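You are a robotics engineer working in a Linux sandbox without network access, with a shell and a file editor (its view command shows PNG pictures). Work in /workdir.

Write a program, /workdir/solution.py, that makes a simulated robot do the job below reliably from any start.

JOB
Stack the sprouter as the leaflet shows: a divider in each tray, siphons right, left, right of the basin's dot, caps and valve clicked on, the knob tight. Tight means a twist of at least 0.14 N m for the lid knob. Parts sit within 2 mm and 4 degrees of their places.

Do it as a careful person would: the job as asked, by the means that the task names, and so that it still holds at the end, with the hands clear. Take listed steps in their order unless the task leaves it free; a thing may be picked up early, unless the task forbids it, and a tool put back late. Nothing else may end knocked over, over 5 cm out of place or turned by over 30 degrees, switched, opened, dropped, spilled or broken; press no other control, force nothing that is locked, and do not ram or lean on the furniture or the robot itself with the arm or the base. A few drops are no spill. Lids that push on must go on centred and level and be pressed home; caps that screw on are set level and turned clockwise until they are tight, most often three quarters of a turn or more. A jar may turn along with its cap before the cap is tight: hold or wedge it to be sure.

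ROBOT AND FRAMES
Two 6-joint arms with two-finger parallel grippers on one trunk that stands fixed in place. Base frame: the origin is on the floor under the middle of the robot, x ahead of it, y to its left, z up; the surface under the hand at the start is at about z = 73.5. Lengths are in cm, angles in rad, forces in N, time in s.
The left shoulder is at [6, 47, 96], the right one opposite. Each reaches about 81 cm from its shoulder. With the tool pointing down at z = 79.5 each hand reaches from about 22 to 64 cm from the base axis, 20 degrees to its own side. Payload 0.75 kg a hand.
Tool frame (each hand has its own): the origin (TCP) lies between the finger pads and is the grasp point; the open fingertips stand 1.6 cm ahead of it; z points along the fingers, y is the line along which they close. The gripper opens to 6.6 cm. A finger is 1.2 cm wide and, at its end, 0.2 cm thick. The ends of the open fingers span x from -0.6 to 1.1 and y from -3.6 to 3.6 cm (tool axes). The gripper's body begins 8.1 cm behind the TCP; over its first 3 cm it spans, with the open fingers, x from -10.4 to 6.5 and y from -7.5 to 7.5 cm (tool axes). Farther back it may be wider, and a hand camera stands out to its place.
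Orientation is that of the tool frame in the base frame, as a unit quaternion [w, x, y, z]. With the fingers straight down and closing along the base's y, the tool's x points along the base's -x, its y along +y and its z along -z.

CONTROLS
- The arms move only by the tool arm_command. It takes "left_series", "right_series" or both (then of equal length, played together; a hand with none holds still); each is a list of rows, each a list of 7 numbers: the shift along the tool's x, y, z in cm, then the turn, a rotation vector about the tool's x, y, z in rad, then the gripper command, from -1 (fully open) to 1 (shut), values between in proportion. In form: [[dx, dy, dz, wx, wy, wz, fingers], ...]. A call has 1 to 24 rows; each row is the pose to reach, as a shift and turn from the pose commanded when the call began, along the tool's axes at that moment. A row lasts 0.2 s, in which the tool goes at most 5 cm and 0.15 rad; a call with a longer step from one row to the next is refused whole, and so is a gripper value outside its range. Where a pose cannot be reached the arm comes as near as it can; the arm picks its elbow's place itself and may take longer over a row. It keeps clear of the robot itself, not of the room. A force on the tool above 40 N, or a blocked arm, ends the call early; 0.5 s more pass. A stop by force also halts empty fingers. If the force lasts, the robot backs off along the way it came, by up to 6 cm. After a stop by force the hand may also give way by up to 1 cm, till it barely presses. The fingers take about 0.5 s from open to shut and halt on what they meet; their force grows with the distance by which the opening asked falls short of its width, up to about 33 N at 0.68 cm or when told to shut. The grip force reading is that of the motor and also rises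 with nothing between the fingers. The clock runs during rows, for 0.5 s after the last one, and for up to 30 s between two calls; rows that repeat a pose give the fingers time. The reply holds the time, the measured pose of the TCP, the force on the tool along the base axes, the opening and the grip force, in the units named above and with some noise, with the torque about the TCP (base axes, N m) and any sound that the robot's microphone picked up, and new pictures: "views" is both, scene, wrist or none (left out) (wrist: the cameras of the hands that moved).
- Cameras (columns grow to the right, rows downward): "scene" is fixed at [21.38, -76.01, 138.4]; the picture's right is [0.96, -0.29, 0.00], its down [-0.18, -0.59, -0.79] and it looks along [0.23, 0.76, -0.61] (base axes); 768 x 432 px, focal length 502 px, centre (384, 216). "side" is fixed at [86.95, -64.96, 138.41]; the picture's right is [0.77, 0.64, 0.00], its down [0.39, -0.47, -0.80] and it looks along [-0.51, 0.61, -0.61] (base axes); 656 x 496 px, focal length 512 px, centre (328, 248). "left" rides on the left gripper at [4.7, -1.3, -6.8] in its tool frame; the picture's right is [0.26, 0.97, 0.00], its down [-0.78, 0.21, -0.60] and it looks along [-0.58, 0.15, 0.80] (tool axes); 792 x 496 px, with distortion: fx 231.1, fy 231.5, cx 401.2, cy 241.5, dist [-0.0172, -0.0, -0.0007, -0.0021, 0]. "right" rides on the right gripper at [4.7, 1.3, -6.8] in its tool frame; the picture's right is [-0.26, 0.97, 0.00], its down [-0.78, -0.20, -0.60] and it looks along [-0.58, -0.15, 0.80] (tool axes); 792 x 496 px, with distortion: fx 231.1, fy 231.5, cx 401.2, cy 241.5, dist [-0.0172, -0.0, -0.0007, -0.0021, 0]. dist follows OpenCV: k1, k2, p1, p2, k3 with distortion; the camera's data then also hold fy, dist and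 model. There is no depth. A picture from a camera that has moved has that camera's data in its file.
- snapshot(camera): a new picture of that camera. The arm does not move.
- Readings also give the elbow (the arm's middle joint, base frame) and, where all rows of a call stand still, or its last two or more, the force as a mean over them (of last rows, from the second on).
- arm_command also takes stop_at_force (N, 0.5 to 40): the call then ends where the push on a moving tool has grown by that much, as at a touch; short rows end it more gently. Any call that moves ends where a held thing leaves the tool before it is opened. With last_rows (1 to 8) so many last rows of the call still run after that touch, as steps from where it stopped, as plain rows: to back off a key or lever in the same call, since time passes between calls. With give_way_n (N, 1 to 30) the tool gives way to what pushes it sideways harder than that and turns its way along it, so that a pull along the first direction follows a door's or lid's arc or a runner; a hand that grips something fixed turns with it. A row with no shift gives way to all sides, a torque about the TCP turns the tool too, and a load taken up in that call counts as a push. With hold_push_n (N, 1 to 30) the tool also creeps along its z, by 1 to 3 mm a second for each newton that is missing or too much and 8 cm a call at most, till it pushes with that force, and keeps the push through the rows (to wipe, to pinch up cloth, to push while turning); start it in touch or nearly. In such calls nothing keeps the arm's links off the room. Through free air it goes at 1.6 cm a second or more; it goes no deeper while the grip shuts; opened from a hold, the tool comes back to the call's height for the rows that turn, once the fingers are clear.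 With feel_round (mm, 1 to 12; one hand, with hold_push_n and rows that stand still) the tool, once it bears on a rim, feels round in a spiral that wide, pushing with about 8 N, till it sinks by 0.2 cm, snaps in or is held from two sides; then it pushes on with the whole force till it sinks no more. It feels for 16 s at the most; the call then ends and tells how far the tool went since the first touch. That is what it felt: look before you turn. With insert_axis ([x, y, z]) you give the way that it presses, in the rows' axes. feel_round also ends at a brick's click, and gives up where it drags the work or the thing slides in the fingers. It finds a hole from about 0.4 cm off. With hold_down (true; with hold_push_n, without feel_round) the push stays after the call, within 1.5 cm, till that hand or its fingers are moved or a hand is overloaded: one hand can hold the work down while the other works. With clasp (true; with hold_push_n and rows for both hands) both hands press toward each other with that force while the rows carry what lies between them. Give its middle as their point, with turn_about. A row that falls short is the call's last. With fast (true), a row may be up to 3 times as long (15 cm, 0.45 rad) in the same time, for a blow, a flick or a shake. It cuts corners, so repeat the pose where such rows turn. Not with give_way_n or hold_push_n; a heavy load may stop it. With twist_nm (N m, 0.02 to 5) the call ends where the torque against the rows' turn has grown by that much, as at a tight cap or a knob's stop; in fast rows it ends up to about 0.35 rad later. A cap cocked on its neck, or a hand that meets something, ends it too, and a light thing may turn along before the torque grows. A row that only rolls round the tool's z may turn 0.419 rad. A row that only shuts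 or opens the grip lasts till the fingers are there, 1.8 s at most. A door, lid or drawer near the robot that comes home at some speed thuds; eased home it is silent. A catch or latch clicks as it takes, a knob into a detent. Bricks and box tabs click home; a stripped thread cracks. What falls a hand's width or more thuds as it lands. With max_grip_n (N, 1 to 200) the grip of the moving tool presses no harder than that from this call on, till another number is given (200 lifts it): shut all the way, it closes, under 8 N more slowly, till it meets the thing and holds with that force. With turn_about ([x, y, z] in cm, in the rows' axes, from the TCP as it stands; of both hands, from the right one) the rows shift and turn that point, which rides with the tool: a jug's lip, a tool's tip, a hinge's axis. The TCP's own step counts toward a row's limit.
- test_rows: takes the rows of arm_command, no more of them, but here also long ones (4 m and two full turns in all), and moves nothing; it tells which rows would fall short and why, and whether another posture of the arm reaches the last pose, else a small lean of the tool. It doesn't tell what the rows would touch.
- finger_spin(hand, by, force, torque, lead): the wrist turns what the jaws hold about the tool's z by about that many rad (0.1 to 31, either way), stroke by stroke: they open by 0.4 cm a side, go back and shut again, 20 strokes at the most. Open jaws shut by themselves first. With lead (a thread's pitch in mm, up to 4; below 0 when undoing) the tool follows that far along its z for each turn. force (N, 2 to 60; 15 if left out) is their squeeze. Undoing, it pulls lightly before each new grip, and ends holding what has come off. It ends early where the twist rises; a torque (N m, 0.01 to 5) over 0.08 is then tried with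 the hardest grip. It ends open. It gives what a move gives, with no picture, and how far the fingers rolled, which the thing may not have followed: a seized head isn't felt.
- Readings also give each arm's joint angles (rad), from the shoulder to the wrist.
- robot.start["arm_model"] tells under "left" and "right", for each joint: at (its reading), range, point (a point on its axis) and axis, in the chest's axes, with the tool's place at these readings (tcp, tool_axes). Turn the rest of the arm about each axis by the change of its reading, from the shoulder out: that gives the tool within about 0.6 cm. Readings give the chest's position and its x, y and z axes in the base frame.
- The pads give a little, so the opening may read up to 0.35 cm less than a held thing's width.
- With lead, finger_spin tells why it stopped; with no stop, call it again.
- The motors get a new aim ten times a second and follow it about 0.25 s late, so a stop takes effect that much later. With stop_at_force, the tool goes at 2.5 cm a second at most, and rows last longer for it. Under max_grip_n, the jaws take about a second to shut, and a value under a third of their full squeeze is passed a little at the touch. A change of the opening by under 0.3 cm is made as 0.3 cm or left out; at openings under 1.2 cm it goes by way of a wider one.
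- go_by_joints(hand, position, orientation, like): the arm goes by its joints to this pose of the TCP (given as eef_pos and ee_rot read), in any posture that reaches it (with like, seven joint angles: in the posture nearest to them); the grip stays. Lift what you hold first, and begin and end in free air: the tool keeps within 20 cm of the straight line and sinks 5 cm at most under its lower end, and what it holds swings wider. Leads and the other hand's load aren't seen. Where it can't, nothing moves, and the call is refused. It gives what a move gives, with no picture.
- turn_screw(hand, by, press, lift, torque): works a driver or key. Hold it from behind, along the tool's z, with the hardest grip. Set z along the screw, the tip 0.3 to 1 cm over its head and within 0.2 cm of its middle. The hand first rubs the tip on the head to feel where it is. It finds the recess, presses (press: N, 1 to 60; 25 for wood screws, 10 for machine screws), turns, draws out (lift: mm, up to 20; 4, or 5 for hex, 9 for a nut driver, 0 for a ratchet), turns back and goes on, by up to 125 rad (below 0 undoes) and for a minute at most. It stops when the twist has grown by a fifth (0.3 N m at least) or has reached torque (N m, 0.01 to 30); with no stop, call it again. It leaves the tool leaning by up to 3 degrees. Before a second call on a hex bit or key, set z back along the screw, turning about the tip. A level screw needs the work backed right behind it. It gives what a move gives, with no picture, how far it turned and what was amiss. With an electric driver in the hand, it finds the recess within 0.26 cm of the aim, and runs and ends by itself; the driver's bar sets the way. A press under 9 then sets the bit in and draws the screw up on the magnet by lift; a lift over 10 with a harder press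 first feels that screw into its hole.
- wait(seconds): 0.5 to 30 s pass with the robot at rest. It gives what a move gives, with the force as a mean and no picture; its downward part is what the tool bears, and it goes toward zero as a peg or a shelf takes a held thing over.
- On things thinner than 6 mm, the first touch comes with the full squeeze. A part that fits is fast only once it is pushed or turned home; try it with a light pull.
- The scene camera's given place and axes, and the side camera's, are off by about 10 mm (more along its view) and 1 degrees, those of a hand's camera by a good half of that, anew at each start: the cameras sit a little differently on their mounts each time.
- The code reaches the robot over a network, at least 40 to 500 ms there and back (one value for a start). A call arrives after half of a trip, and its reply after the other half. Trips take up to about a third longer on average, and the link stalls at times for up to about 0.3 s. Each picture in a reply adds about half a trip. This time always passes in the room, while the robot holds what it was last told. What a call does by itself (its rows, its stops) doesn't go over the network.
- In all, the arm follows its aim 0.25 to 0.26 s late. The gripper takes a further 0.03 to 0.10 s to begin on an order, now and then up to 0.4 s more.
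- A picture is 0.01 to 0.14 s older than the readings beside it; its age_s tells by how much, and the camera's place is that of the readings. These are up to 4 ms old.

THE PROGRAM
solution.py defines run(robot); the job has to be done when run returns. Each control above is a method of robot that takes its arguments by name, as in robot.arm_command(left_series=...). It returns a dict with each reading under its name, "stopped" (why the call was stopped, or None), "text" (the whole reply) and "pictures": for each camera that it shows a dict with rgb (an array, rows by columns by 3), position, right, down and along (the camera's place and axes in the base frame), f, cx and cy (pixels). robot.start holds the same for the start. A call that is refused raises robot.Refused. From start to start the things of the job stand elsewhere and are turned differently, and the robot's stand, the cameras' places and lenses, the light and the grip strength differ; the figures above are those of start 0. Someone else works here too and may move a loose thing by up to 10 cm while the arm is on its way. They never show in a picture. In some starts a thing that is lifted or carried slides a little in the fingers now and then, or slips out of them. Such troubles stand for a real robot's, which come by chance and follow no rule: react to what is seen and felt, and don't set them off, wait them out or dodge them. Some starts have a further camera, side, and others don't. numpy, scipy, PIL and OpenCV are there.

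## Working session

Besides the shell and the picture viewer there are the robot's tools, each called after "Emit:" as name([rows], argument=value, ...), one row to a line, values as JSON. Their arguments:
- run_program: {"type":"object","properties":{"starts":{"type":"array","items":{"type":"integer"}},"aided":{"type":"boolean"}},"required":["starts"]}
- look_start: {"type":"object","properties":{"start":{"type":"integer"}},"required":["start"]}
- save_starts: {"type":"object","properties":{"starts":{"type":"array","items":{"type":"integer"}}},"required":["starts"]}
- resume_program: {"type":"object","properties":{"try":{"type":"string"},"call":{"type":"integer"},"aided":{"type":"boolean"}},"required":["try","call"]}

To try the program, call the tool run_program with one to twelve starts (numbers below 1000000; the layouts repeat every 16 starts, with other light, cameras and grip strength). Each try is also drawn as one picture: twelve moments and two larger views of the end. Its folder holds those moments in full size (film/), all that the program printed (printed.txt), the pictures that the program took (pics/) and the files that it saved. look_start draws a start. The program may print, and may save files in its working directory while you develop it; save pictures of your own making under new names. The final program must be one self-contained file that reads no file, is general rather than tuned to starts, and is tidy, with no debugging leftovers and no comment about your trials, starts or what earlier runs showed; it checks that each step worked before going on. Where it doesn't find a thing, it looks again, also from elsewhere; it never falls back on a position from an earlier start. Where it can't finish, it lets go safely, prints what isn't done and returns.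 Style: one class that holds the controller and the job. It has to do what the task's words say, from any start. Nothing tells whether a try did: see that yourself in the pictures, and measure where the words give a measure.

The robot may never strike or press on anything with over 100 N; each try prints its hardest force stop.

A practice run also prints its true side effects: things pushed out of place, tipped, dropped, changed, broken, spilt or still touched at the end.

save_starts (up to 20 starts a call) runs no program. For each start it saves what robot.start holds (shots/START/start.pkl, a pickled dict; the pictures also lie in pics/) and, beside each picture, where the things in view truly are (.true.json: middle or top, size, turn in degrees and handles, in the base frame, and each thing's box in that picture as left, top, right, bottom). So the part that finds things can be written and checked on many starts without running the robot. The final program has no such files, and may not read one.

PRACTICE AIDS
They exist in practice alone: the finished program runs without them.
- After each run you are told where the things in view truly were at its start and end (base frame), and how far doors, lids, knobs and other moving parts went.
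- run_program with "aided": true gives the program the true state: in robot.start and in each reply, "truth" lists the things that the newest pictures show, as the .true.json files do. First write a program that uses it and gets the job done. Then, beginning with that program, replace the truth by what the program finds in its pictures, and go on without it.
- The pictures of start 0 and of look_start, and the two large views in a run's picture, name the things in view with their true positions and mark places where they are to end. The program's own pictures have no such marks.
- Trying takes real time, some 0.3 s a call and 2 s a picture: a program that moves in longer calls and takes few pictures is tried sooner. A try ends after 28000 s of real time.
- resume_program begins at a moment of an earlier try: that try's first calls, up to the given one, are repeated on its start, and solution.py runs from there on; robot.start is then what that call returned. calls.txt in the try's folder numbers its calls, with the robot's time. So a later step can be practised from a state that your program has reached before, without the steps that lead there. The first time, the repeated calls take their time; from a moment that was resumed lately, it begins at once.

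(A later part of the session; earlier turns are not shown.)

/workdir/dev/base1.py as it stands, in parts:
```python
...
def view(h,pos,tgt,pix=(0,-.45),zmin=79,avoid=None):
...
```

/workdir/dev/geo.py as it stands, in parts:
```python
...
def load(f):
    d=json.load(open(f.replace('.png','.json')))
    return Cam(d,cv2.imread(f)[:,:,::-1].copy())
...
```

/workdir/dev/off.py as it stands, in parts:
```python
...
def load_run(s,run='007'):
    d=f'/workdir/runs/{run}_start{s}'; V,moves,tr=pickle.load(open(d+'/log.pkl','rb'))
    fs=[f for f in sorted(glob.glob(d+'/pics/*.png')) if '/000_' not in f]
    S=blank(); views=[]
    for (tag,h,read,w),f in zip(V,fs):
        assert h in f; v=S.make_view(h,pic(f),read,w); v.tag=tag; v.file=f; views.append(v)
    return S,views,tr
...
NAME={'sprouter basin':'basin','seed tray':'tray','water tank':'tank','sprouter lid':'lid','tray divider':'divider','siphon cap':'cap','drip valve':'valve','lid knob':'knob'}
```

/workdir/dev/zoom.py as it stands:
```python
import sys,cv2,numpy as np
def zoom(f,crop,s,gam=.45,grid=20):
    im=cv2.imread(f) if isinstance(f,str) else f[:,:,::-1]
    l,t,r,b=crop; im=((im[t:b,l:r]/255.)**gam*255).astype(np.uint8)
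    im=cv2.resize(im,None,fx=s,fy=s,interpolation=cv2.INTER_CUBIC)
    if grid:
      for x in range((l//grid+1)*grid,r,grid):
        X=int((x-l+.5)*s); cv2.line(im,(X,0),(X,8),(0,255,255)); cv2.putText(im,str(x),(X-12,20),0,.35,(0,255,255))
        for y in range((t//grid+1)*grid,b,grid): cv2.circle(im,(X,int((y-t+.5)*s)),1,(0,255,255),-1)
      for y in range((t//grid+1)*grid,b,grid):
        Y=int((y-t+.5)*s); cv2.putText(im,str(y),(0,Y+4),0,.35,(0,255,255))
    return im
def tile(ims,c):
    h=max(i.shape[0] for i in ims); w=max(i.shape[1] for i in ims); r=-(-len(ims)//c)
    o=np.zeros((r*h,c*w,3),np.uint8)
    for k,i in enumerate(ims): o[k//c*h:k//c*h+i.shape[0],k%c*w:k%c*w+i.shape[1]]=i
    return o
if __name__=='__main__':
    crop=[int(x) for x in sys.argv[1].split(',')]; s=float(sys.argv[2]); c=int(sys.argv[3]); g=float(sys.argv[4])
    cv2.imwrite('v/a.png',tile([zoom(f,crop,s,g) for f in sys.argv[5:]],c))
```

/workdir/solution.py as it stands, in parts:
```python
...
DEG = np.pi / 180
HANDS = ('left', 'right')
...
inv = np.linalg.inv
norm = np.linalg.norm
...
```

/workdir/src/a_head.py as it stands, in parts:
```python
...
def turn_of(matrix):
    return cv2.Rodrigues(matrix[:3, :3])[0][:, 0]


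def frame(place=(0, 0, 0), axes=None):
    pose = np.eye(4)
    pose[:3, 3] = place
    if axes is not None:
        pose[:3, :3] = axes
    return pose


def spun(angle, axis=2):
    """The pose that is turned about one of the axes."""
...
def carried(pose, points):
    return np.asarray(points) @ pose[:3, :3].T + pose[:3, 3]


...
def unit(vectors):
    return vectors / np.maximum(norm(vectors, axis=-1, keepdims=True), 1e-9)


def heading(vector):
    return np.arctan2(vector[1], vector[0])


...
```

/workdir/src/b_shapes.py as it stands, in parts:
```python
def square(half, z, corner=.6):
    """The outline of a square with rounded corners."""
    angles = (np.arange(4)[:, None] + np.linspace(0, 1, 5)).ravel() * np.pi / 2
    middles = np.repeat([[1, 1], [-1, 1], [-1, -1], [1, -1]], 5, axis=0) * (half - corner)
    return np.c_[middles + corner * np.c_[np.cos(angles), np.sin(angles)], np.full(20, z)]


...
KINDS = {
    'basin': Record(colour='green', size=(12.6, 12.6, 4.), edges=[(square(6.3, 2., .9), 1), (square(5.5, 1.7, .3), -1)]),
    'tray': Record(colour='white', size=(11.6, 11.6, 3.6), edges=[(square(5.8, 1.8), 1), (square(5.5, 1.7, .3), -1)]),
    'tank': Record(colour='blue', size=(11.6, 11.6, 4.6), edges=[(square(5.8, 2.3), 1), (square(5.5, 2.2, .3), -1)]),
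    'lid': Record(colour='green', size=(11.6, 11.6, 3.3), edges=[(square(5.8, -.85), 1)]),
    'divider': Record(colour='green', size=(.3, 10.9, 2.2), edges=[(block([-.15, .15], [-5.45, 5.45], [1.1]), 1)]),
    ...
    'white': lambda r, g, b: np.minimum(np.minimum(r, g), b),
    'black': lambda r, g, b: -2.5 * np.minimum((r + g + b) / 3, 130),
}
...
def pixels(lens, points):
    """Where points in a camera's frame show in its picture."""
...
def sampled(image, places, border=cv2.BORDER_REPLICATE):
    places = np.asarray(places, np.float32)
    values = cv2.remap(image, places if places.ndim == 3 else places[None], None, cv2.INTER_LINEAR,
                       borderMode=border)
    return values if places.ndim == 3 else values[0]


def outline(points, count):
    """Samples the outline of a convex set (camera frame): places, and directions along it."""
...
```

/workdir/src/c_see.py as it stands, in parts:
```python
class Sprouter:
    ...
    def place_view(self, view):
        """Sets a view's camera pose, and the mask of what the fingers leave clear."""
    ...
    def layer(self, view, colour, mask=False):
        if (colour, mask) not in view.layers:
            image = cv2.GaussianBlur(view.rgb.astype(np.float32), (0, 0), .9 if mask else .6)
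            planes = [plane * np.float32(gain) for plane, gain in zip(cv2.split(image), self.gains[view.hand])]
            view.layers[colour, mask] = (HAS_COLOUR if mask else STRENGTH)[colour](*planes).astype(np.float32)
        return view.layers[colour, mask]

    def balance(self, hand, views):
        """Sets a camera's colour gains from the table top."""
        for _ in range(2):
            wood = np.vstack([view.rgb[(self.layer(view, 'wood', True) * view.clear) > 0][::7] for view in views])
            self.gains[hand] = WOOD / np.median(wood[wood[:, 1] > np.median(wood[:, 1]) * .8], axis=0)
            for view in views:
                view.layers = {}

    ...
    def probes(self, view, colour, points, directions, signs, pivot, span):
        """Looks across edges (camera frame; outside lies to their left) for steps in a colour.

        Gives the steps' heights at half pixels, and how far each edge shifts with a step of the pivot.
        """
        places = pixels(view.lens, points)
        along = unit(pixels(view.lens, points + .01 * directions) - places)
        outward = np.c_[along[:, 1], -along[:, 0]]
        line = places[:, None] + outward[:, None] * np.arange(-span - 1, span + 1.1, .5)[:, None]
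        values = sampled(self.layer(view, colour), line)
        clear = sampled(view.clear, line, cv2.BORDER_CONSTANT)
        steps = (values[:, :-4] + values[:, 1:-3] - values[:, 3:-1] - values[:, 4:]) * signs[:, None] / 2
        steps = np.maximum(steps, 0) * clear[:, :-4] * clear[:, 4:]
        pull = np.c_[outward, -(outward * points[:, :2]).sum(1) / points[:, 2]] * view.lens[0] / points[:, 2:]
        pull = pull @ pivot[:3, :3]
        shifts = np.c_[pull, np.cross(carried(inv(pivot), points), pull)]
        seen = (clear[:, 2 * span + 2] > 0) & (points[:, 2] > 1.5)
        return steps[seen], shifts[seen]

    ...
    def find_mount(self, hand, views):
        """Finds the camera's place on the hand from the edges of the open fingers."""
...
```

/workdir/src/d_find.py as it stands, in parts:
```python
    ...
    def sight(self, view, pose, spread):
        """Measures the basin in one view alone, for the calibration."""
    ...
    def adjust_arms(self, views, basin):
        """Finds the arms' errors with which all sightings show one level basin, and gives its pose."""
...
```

View /workdir/v/a.png

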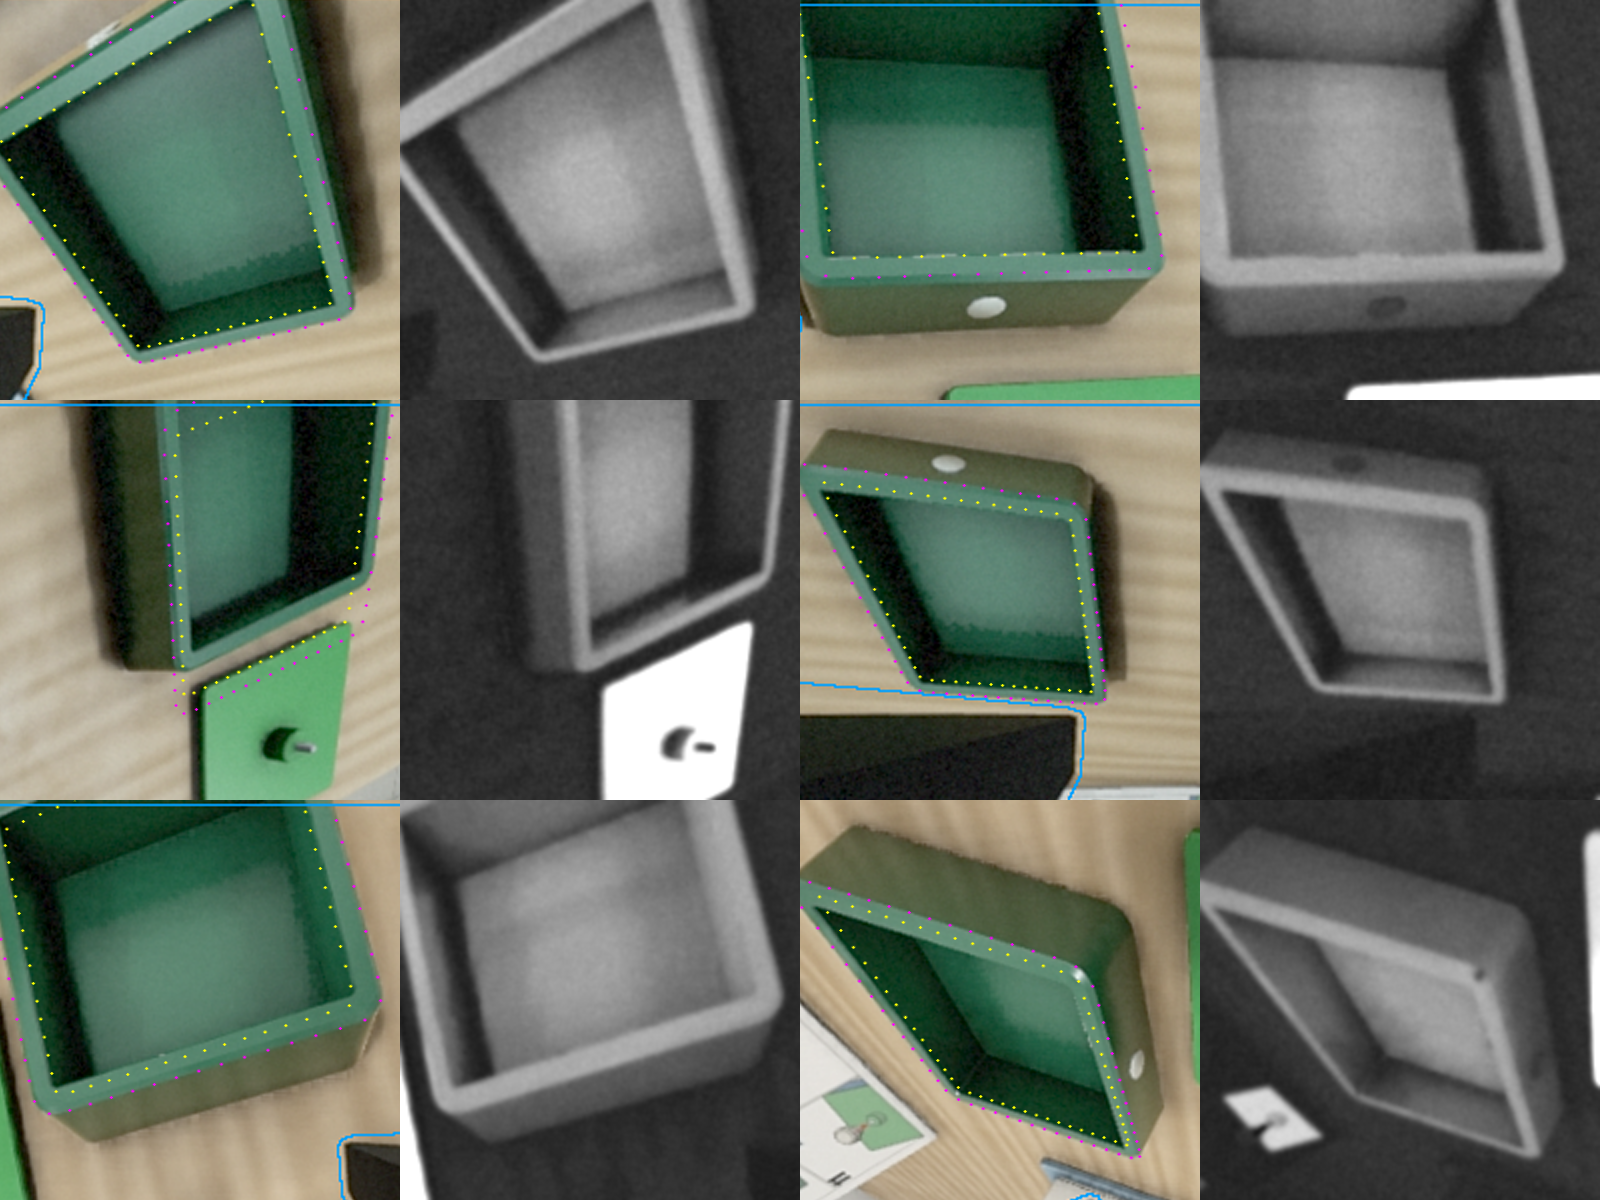

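```bash
cd /workdir; export OMP_NUM_THREADS=1 OPENBLAS_NUM_THREADS=1; python3 - <<'E'
p='src/b_shapes.py'; s=open(p).read()
s=s.replace("edges=[(square(6.3, 2., .9), 1), (square(5.5, 1.7, .3), -1)]","edges=[(np.vstack([square(6.3, 1.65, .9), square(6., 2., .6)]), 1), (square(5.5, 2., .3), -1)]")
open(p,'w').write(s)
E
cat >> dev/off.py <<'E'
def shape_fit(S,kind,make,x0,items,spread,names=None,step=.04):
    """items: list of [pose, views]; maximise the summed merit over shape parameters"""
    from scipy.optimize import minimize
    def f(x,keep=False):
        KINDS[kind].edges=make(*x); t=0
        for it in items:
            r=it[2].fit(kind,it[0],it[1],spread,search=False); t+=r.support
            if keep: it[0]=r.pose
        return -t/len(items)
    x=np.array(x0,float); print(x,f(x,True))
    for k in range(2):
        r=minimize(f,x,method='Nelder-Mead',options=dict(initial_simplex=np.vstack([x,x+step*np.eye(len(x))]),maxfev=25*len(x),xatol=.005,fatol=.001)); x=r.x; print(np.round(x,3).tolist(),f(x,True))
    return x
E
cat > dev/t12.py <<'E'
exec(open('/workdir/dev/off.py').read())
items=[]
for s in (0,2,5):
  S,views,tr=load_run(s); views=[v for v in views if v.tag in('survey','cal')]
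  for h in HANDS:
    vs=[v for v in views if v.hand==h and v.tag=='survey']; S.balance(h,vs); S.find_mount(h,vs)
  B=[x for x in tr if x['name']=='sprouter basin'][0]; P=frame(B['centre'])@spun(B['yaw']*DEG)
  for v in [v for v in views if v.tag=='cal']:
    S.place_view(v); f=S.fit('basin',P,[v],[1.5,1.5,1,.04,.04,.08]); print(round(f.support,2),end=' ')
    if f.support>.35 and f.seen>.8: items.append([f.pose,[v],S])
print(len(items))
shape_fit(S,'basin',lambda a,b,c,d,e:[(np.vstack([square(6.3,a,e),square(b,2,e-6.3+b)]),1),(square(c,d,.2),-1)],[1.65,6,5.5,2,.9],items[:16],[.3,.3,.3,.03,.03,.03],step=.08)
E
time python3 dev/t12.py
```

```text
0.42 0.33 0.33 0.27 0.28 0.39 0.37 0.43 0.43 0.39 0.33 0.37 0.44 0.46 0.39 0.31 0.31 0.27 0.31 0.34 0.44 0.3 0.4 0.39 0.28 0.36 0.34 0.35 0.39 0.37 0.31 0.28 0.37 0.39 0.4 0.37 0.4 0.35 0.27 0.34 0.38 0.37 18
[1.65 6.   5.5  2.   0.9 ] -0.4000453151646563
[1.718, 6.094, 5.446, 1.911, 0.92] -0.5019014391624812
[1.721, 6.097, 5.444, 1.915, 0.936] -0.502572265685448
real	0m7.690s
user	0m7.535s
sys	0m0.148s
```

```bash
cd /workdir; export OMP_NUM_THREADS=1 OPENBLAS_NUM_THREADS=1; cat >> dev/t12.py <<'E'
ims=[]
for pose,(v,),S in items[:18:2]:
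    row=[]
    for pts,sg in KINDS['basin'].edges:
        P,D=outline(carried(inv(v.camera)@pose,pts),160); u=pixels(v.lens,P); a=unit(pixels(v.lens,P+.01*D)-u); n=np.c_[a[:,1],-a[:,0]]
        line=u[:,None]+n[:,None]*np.arange(-8,8.1,.25)[:,None]
        st=((sampled(v.rgb,line)/255.)**.6*255).astype(np.uint8)[:,:,::-1].copy(); st[::8,32]=(255,0,255)
        g=np.clip(sampled(S.layer(v,'green'),line)*2+30,0,255).astype(np.uint8); g=cv2.cvtColor(g,cv2.COLOR_GRAY2BGR); g[::8,32]=(255,0,255)
        row+=[st,g]
    ims.append(cv2.resize(np.hstack(row),None,fx=2,fy=2,interpolation=0))
cv2.imwrite('v/a.png',tile(ims,3))
E
python3 dev/t12.py >/dev/null
```

```text
(no output)
```

View /workdir/v/a.png

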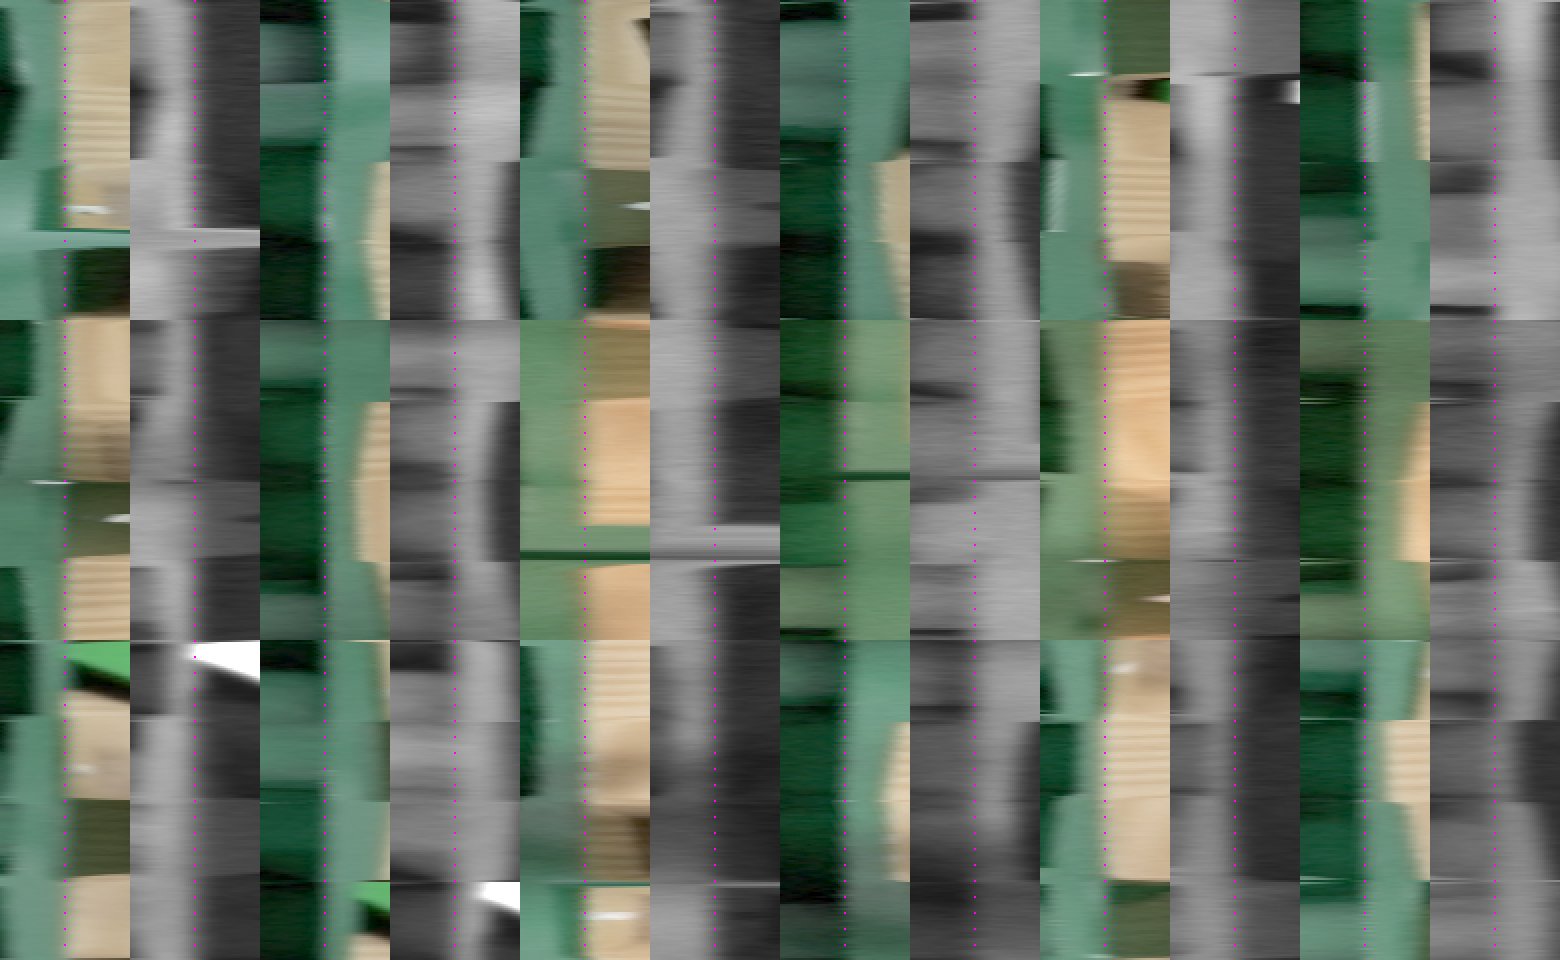

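```bash
cd /workdir; export OMP_NUM_THREADS=1 OPENBLAS_NUM_THREADS=1; python3 - <<'E'
p='src/c_see.py'; s=open(p).read()
a=s.index("        line = places[:, None]"); b=s.index("        pull = np.c_")
s=s[:a]+'''        line = places[:, None] + outward[:, None] * np.arange(-span - 1.5, span + 1.6, .5)[:, None]
        values = sampled(self.layer(view, colour), line) * signs[:, None]
        light = sampled(self.layer(view, 'light'), line)
        clear = sampled(view.clear, line, cv2.BORDER_CONSTANT)
        broad = np.maximum(values[:, :-6] - values[:, 6:], 0)
        sharp = np.maximum(values[:, 2:-4] - values[:, 4:-2], 0) + abs(light[:, 2:-4] - light[:, 4:-2])
        steps = np.sqrt(broad * sharp) * clear[:, :-6] * clear[:, 6:]
'''+s[b:]
s=s.replace("clear[:, 2 * span + 2] > 0","clear[:, 2 * span + 3] > 0")
open(p,'w').write(s)
p='src/b_shapes.py'; s=open(p).read()
s=s.replace("    'black': lambda","    'light': lambda r, g, b: .3 * r + .6 * g + .1 * b,\n    'black': lambda")
s=s.replace("square(6.3, 1.65, .9), square(6., 2., .6)]), 1), (square(5.5, 2., .3), -1)]","square(6.3, 1.72, .93), square(6.1, 2., .73)]), 1), (square(5.45, 1.9, .2), -1)]")
open(p,'w').write(s)
E
sed -i 's/\[1.65,6,5.5,2,.9\]/[1.72,6.1,5.45,1.9,.93]/' dev/t12.py; python3 dev/t12.py; python3 dev/t11.py 1 0
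```

```text
0.8 0.6 0.57 0.7 0.46 0.74 0.72 0.8 0.67 0.76 0.76 0.74 0.74 0.79 0.66 0.54 0.48 0.5 0.58 0.55 0.65 0.62 0.61 0.68 0.63 0.58 0.57 0.64 0.73 0.58 0.64 0.57 0.68 0.69 0.7 0.7 0.71 0.73 0.66 0.64 0.67 0.67 30
[1.72 6.1  5.45 1.9  0.93] -0.6798766753392611
[1.724, 6.106, 5.449, 1.909, 0.895] -0.6824100295517435
[1.73, 6.119, 5.452, 1.916, 0.88] -0.6832374821524301
  hint [48.4 15.2 75.5] 1.52 [0, 0.74, 0.77, 0.73, 0.77, 0.77, 0, 0, 0, 0.74, 0, 0]
  hint [51.2 -9.2 75.5] 0 [0, 0, 0, 0, 0, 0, 0, 0, 0, 0, 0, 0]
  hint [74.8  1.6 75.5] 0 [0, 0, 0, 0, 0, 0, 0, 0, 0, 0, 0, 0]
1 [-0.23  0.23  0.27] -0.3 18 [2.3 1.7 1.5 1.4 1.  2.1 1.1 0.9 1.5 1.5 1.  1.4 1.8 1.7 1.8 1.4 1.7 1.8] 2.0
1 [-0.25  0.21  0.33] -0.4 19 [2.1 1.7 1.5 1.4 1.2 2.  0.8 1.  1.5 1.4 0.9 1.5 2.3 1.3 1.1 1.6 1.4 1.4 1.8] 2.9
1 [-0.24  0.2   0.33] -0.4 19 [2.1 1.7 1.5 1.4 1.1 2.1 0.9 1.  1.4 1.4 0.9 1.6 2.2 1.3 1.1 1.5 1.4 1.4 1.8] 3.5
[0, 0.75, 0.77, 0.74, 0.77, 0.77, 0.78, 0.6, 0.72, 0.73, 0.77, 0.73, 0.73, 0, 0, 0, 0.75, 0, 0, 0, 0.75, 0.71, 0.66, 0.7, 0.74, 0.7]
   [-0.05 -0.1  -0.01] [-0.19  0.05 -0.04] [-0.82 -0.98  0.35  2.43 -0.86  2.32] [0.   0.09 0.09 0.52 0.01 0.08] [-0.15  0.02  0.03] [-0.13 -0.18  0.02]
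   [0.05 0.1  0.01] [ 0.79 -0.82 -0.07] [-1.3   0.65  0.1   4.31  0.92  1.71] [ 0.    0.03  0.    0.11 -0.36 -0.44] [-0.1  -0.   -0.07] [ 0.08 -0.1   0.01]
  hint [33.2 -1.2 75.5] 0 [0, 0, 0, 0, 0, 0, 0, 0, 0, 0, 0, 0]
  hint [50.8  3.6 75.5] 1.23 [0, 0, 0, 0.78, 0.75, 0.71, 0, 0, 0, 0.77, 0.72, 0]
  hint [74.4 -6.  75.5] 0 [0, 0, 0, 0, 0, 0, 0, 0, 0, 0, 0, 0]
0 [-0.18  0.54  0.2 ] 0.7 19 [2.4 1.3 1.2 1.  2.5 4.7 1.3 3.3 1.2 2.  1.5 2.4 1.4 1.8 1.3 2.2 1.7 1.9 2.1] 1.9
0 [-0.18  0.53  0.23] 0.6 20 [2.3 1.4 1.  1.3 2.4 1.4 1.5 3.  1.5 2.  1.5 1.7 2.3 1.5 1.8 1.2 2.1 1.9 1.8 2. ] 2.8
0 [-0.18  0.53  0.24] 0.6 20 [2.3 1.5 1.  1.4 2.6 1.4 1.5 2.9 1.5 2.  1.4 1.6 2.4 1.5 1.8 1.2 2.1 1.8 1.8 2. ] 3.4
[0, 0, 0, 0.78, 0.75, 0.71, 0.8, 0.58, 0.64, 0.7, 0.74, 0.74, 0.72, 0, 0.67, 0, 0.77, 0.72, 0, 0.79, 0.68, 0.76, 0.76, 0.74, 0.74, 0.79]
   [ 0.01 -0.32  0.02] [-0.32 -0.08 -0.02] [-0.34 -0.01  0.27  2.97  0.68  3.96] [ 0.    0.01  0.06  0.27 -0.13  0.27] [-0.1  -0.03 -0.02] [ 0.01 -0.08  0.03]
   [-0.01  0.32 -0.02] [ 0.32 -0.78  0.04] [ 0.67  0.65  0.21 -0.41 -1.78  6.47] [-0.    0.02  0.03  0.1  -0.32 -0.15] [-0.12  0.   -0.06] [ 0.12 -0.03  0.05]
```

```bash
cd /workdir; export OMP_NUM_THREADS=1 OPENBLAS_NUM_THREADS=1; python3 dev/t11.py 2 3 5 6 8 11 | grep -v '^\[' | awk '/hint/{print substr($0,1,32);next} /^[0-9]/{l=$0;next} {if(l)print l; l=""; print}'; cat >> dev/off.py <<'E'
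def load_cal(s):
    S,views,tr=load_run(s); S.mount,S.errors,S.gains,P=pickle.load(open(f'/workdir/dev/cal{s}.pkl','rb'))
    for v in views: S.place_view(v)
    B=[x for x in tr if x['name']=='sprouter basin'][0]; dy=(heading(P[:3,0])-B['yaw']*DEG+np.pi/4)%(np.pi/2)-np.pi/4
    W=frame(P[:3,3])@spun(dy)@frame(-np.array(B['centre'])); S.table=P[2,3]-2; S.W=W; S.B=P
    parts=[(NAME[x['name']],W@frame(x['centre'])@spun(x['yaw']*DEG),x) for x in tr if x['name'] in NAME]
    return S,[v for v in views if v.tag in('survey','cal')],parts
def near_views(views,pose,n=6,S=None):
    c=[]
    for v in views:
        p=carried(inv(v.camera),pose[:3,3]); u=pixels(v.lens,p)
        if p[2]>3 and 5<u[0]<787 and 5<u[1]<490 and v.clear[int(u[1]),int(u[0])]: c.append((norm(p)**2/(v.camera[2,3]-pose[2,3]),v))
    return [v for _,v in sorted(c,key=lambda x:x[0])[:n]]
def around(v,pose,r=60):
    c=np.clip(pixels(v.lens,carried(inv(v.camera),pose[:3,3])),r,[792-r,496-r]).astype(int); return np.r_[c-r,c+r]
E
cat > dev/t13.py <<'E'
exec(open('/workdir/dev/off.py').read())
L=[load_cal(s) for s in (0,2,3,5)]
def items(kind,n=3):
    out=[]
    for S,views,parts in L:
        for k,P,x in parts:
            if k==kind and x['tilt']==0:
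                vs=near_views(views,P,n); f=S.fit(k,P,vs,[.3,.3,.3,.01,.01,.03]); out.append([f.pose,vs,S]); 
                print(k,round(f.support,2),f.pose[:3,3]-P[:3,3],turn_of(f.pose@inv(P))/DEG)
    return out
S=L[0][0]; sp=[.3,.3,.3,.01,.01,.03]
shape_fit(S,'tray',lambda a,b,c,d,e:[(np.vstack([square(5.8,a,e),square(b,1.8,e-5.8+b)]),1),(square(c,d,.3),-1)],[1.7,5.75,5.5,1.7,.6],items('tray'),sp)
shape_fit(S,'tank',lambda a,b,c,d,e:[(np.vstack([square(5.8,a,e),square(b,2.3,e-5.8+b)]),1),(square(c,d,.3),-1)],[2.2,5.75,5.5,2.2,.6],items('tank'),sp)
shape_fit(S,'lid',lambda a,b,e:[(np.vstack([square(5.8,a-.1,e),square(b,a,e-5.8+b)]),1)],[-.85,5.7,.6],items('lid'),sp)
for k in ('divider','cap','knob'): items(k)
E
python3 dev/t13.py
```

```text
  hint [ 55.6 -16.   75.5] 0 [0,
  hint [53.6  0.8 75.5] 0.44 [0,
  hint [60.4 -1.6 75.5] 0 [0, 0,
2 [-0.71 -0.28  0.27] 0.4 14 [0.7 1.7 0.8 0.6 2.8 1.  1.7 2.2 1.3 1.5 2.3 1.8 0.9 2.2] 2.9
   [ 0.02 -0.13  0.1 ] [-0.38 -0.09  0.04] [ 0.71 -0.32  0.31 -2.78  1.22  1.02] [0.   0.04 0.02 0.37 0.07 0.07] [-0.05 -0.05 -0.03] [-0.05 -0.09  0.01]
   [-0.02  0.13 -0.1 ] [ 0.24 -0.07  0.  ] [ 0.03 -0.71  0.61 -0.63  1.35 -2.21] [-0.    0.05 -0.01  0.08 -0.23 -0.14] [-0.09  0.01 -0.1 ] [-0.12 -0.23 -0.02]
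  hint [ 56.  -29.2  75.5] 0 [0,
  hint [48.  -6.8 75.5] 1.33 [0,
  hint [ 71.6 -21.6  75.5] 0 [0,
3 [ 0.67 -0.22  0.39] -0.2 20 [1.8 1.5 2.  2.3 2.  0.9 2.1 1.1 1.7 1.1 1.4 1.5 1.6 2.2 2.2 2.6 2.3 1.8 1.5 1.7] 3.1
   [-0.01 -0.34  0.11] [-0.27 -0.15 -0.02] [-0.48  0.23 -0.04  1.46 -2.28 -1.45] [-0.    0.03 -0.06 -0.22 -0.54 -0.2 ] [-0.08 -0.03 -0.03] [-0.09 -0.19 -0.01]
   [ 0.01  0.34 -0.11] [ 0.24 -0.6  -0.01] [-0.16 -0.23  0.22 -0.26 -2.4   1.49] [0.   0.07 0.06 0.2  0.05 0.27] [-0.16  0.03 -0.06] [ 0.02 -0.04  0.01]
  hint [ 51.6 -23.6  75.5] 0 [0,
  hint [48.4 -7.6 75.5] 1.21 [0,
  hint [ 70.  -14.   75.5] 0 [0,
5 [ 0.15 -0.2   0.31] -0.7 20 [1.1 1.1 1.7 1.2 0.6 4.8 1.5 1.4 1.2 1.2 1.4 1.7 1.  1.8 1.6 1.  1.8 1.7 2.  2.5] 3.1
   [-0.04 -0.24  0.12] [-0.69 -0.1  -0.06] [-1.11  1.26 -0.75  3.04 -0.62 -0.01] [ 0.   -0.02 -0.01 -0.08 -0.32  0.11] [-0.1  -0.03 -0.06] [-0.09 -0.12 -0.  ]
   [ 0.04  0.24 -0.12] [ 0.37  0.02 -0.03] [-0.51 -0.6  -0.1   0.63  0.16  0.51] [ 0.    0.07  0.07  0.15 -0.28  0.41] [-0.1   0.03 -0.06] [ 0.09 -0.11  0.  ]
  hint [ 59.2 -22.8  75.5] 0 [0,
  hint [51.2  1.2 75.5] 1.42 [0,
  hint [70.  15.2 75.5] 0 [0, 0,
6 [ 0.38 -0.72  0.5 ] -0.4 21 [0.6 1.5 0.9 1.  1.9 1.4 1.7 1.2 1.9 2.7 1.7 1.3 1.9 1.7 2.4 1.9 2.1 1.8 2.  1.3 2.4] 3.3
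   [-0.03 -0.32  0.04] [-0.28  0.46 -0.03] [-0.6  -0.63 -0.67 -0.5  -2.86 -0.25] [ 0.    0.05  0.08  0.24 -0.41  0.08] [-0.12 -0.   -0.02] [-0.1  -0.03 -0.  ]
   [ 0.03  0.32 -0.04] [ 0.19  0.34 -0.04] [-0.85 -1.16  0.41 -0.08  0.21 -0.84] [-0.    0.06  0.03  0.01 -0.59  0.14] [-0.12  0.01 -0.05] [ 0.19 -0.07 -0.01]
  hint [58.8 -8.  75.5] 0 [0, 0,
  hint [52.8  9.2 75.5] 1.14 [0,
  hint [77.6 -2.4 75.5] 0 [0, 0,
8 [-0.16  0.41  0.2 ] 0.3 20 [1.2 2.5 2.1 2.1 1.6 1.8 3.9 0.8 2.  1.4 1.3 1.2 2.5 1.  1.9 1.6 2.1 2.4 2.4 1.8] 3.0
   [ 0.   -0.41  0.13] [-0.09 -0.83 -0.02] [-0.42  0.69  0.06  2.8   0.09  3.29] [-0.    0.03  0.09  0.33 -0.13  0.14] [-0.08 -0.04  0.  ] [-0.02 -0.12  0.02]
   [-0.    0.41 -0.13] [ 0.45 -0.32  0.03] [ 0.48  0.66 -0.36 -0.87 -0.48 -2.88] [-0.   -0.01  0.05  0.3  -0.27 -0.44] [-0.11 -0.01 -0.03] [-0.   -0.23 -0.02]
  hint [44.8 13.2 75.5] 0.84 [0,
  hint [56.8 -6.8 75.5] 0 [0, 0,
  hint [50.  -4.4 75.5] 0 [0, 0,
11 [ 0.02 -0.16  0.47] -0.8 18 [1.9 1.8 1.9 1.3 1.2 1.8 1.5 1.6 1.1 1.1 3.1 0.9 1.2 1.7 2.1 1.9 1.4 1.7] 3.1
   [-0.04 -0.25  0.12] [-0.32 -0.11 -0.03] [-0.64 -0.02 -0.49  1.32 -0.67 -4.63] [-0.    0.04  0.1   0.4  -0.1  -0.17] [-0.09  0.03 -0.01] [-0.03 -0.05 -0.03]
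   [ 0.04  0.25 -0.12] [ 0.59 -0.08 -0.04] [-0.8  -0.28 -0.14  1.19  1.37 -5.15] [-0.    0.03  0.04  0.35 -0.02 -0.22] [-0.09 -0.03 -0.04] [-0.08 -0.12 -0.04]
tray 0.6 [ 0.17 -0.13 -0.13] [ 0.1   0.14 -0.66]
tray 0.58 [ 0.17 -0.25 -0.18] [-0.24 -0.38 -0.66]
tray 0.63 [ 0.29 -0.07 -0.09] [ 0.34  0.32 -0.22]
tray 0.52 [ 0.29 -0.21 -0.11] [-0.75  0.12 -0.09]
tray 0.61 [ 0.06 -0.21 -0.32] [-0.25  0.42  0.14]
tray 0.53 [ 0.07 -0.13 -0.24] [-0.37 -0.03 -0.36]
tray 0.47 [ 0.04 -0.22 -0.18] [-0.36  0.86 -0.07]
tray 0.64 [-0.11 -0.28 -0.2 ] [-0.36  0.39  0.07]
tray 0.5 [-0.18 -0.19 -0.23] [0.54 0.08 0.2 ]
[1.7  5.75 5.5  1.7  0.6 ] -0.5244417746748432
[1.712, 5.836, 5.479, 1.715, 0.557] -0.6213996336063281
[1.694, 5.844, 5.486, 1.719, 0.555] -0.6236161127974305
tank 0.43 [ 0.09 -0.25 -0.36] [-0.07  0.4  -0.49]
tank 0.33 [ 0.26 -0.21 -0.06] [0.28 0.23 0.2 ]
tank 0.29 [-0.38 -0.18 -0.48] [-0.7   0.45  0.8 ]
[2.2  5.75 5.5  2.2  0.6 ] -0.36350374473018854
[2.132, 5.901, 5.369, 2.118, 0.63] -0.49305630195837863
[2.151, 5.9, 5.373, 2.125, 0.632] -0.49391044475616214
lid 0.63 [ 0.2   0.21 -0.16] [ 0.04  0.02 -0.12]
lid 0.67 [ 0.1   0.31 -0.08] [0.32 0.6  0.27]
lid 0.7 [ 0.09  0.23 -0.12] [-0.01  0.8  -0.03]
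[-0.85  5.7   0.6 ] -0.6701691408471709
[-0.816, 5.744, 0.578] -0.6905274614621302
[-0.789, 5.739, 0.584] -0.6883915234849228
divider 0.52 [-0.01  0.26 -0.17] [-0.03  0.15 -0.35]
divider 0.46 [-0.28  0.16  0.08] [ 0.08  0.02 -0.28]
divider 0.44 [-0.1   0.21 -0.04] [ 0.03  0.15 -0.32]
divider 0.32 [-0.26  0.14 -0.24] [-0.05 -0.29 -0.29]
divider 0.23 [-0.33  0.1  -0.15] [ 0.04  0.07 -0.66]
divider 0.27 [-0.42  0.19 -0.17] [-0.02  0.01 -0.21]
divider 0.49 [ 0.03  0.3  -0.2 ] [-0.14  0.15 -0.11]
divider 0.45 [-0.1   0.34  0.  ] [-0.05  0.21 -0.07]
divider 0.5 [-0.06  0.4  -0.01] [-0.11  0.22 -0.1 ]
divider 0.53 [ 0.23  0.33 -0.34] [-0.03  0.01  0.15]
divider 0.53 [ 0.2   0.35 -0.31] [-0.06  0.03  0.16]
divider 0.44 [0.02 0.4  0.04] [-0.14  0.16 -0.1 ]
cap 0.58 [ 0.03  0.32 -0.3 ] [ 0.46 -0.15 -0.36]
cap 0.55 [ 0.05  0.28 -0.24] [ 0.16 -0.17 -0.01]
cap 0.48 [-0.08  0.29 -0.35] [-0.13  0.15 -0.2 ]
cap 0.4 [-0.14  0.3  -0.23] [-0.75  0.69  0.06]
cap 0.39 [-0.14  0.33 -0.26] [-0.2   0.02 -0.39]
cap 0.55 [ 0.16  0.23 -0.31] [ 0.38 -0.13 -0.18]
cap 0.57 [ 0.14  0.32 -0.25] [-0.14  0.22  0.09]
cap 0.46 [ 0.23  0.17 -0.35] [-0.11 -0.53 -0.12]
knob 0.52 [ 0.11  0.2  -0.47] [-0.18 -0.07  0.57]
knob 0.43 [-0.2   0.31 -0.52] [-0.32 -0.05 -0.1 ]
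knob 0.53 [ 0.11  0.29 -0.53] [-0.43  0.1  -0.29]
knob 0.53 [ 0.25  0.23 -0.47] [-0.34 -0.38 -0.59]
```

```bash
cd /workdir; export OMP_NUM_THREADS=1 OPENBLAS_NUM_THREADS=1; cat > dev/t14.py <<'E'
exec(open('/workdir/dev/off.py').read())
L=[load_cal(s) for s in (0,1,3,5,6,8,11)]
for S,views,parts in L:
    for v in views: S.sight(v,S.B,[.3,.3,.3,.02,.02,.02])
for k in (1,1.005,1.01,1.015):
    out=[]
    for S,views,parts in L:
        for v in views:
            if v.sighting:
                if k==1: v.sighting.r0=v.sighting.relative.copy()
                v.sighting.relative=frame(v.sighting.r0[:3,3]*k,v.sighting.r0[:3,:3])
        P=S.adjust_arms(views,S.B); B=[x for kk,_,x in parts if kk=='basin'][0]
        out.append(np.r_[(S.last_misses**2).sum(),P[:3,3]-B['centre'],S.errors['left'][:3],S.errors['left'][3:6]/DEG,S.errors['right'][3:6]/DEG,S.errors['left'][18:21],S.errors['right'][18:21]])
    print(k,np.mean(out,0)); print('  sd',np.std(out,0))
E
python3 dev/t14.py
```

```text
1 [63.14  0.09 -0.02  0.35 -0.02 -0.28  0.08 -0.31 -0.11 -0.03  0.42 -0.32 -0.02 -0.1  -0.01 -0.01 -0.11  0.01 -0.05]
  sd [11.4   0.31  0.4   0.1   0.02  0.09  0.05  0.17  0.35  0.01  0.19  0.4   0.04  0.02  0.03  0.03  0.02  0.02  0.01]
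1.005 [49.2   0.23 -0.04  0.25 -0.02 -0.17  0.08 -0.28 -0.07 -0.03  0.39 -0.28 -0.02 -0.08 -0.02 -0.01 -0.1   0.02 -0.04]
  sd [10.49  0.33  0.38  0.08  0.02  0.09  0.04  0.13  0.36  0.01  0.13  0.39  0.04  0.02  0.03  0.02  0.01  0.01  0.01]
1.01 [48.54  0.38 -0.05  0.14 -0.02 -0.05  0.07 -0.24 -0.03 -0.03  0.34 -0.22 -0.02 -0.07 -0.02 -0.   -0.09  0.03 -0.02]
  sd [11.41  0.35  0.36  0.07  0.02  0.09  0.05  0.11  0.38  0.01  0.08  0.37  0.04  0.02  0.03  0.02  0.01  0.01  0.02]
1.015 [61.17  0.52 -0.08  0.02 -0.02  0.07  0.06 -0.21  0.02 -0.03  0.28 -0.15 -0.02 -0.04 -0.03  0.01 -0.08  0.05 -0.  ]
  sd [12.42  0.37  0.36  0.06  0.03  0.09  0.06  0.11  0.39  0.01  0.08  0.36  0.04  0.03  0.03  0.03  0.02  0.01  0.03]
```

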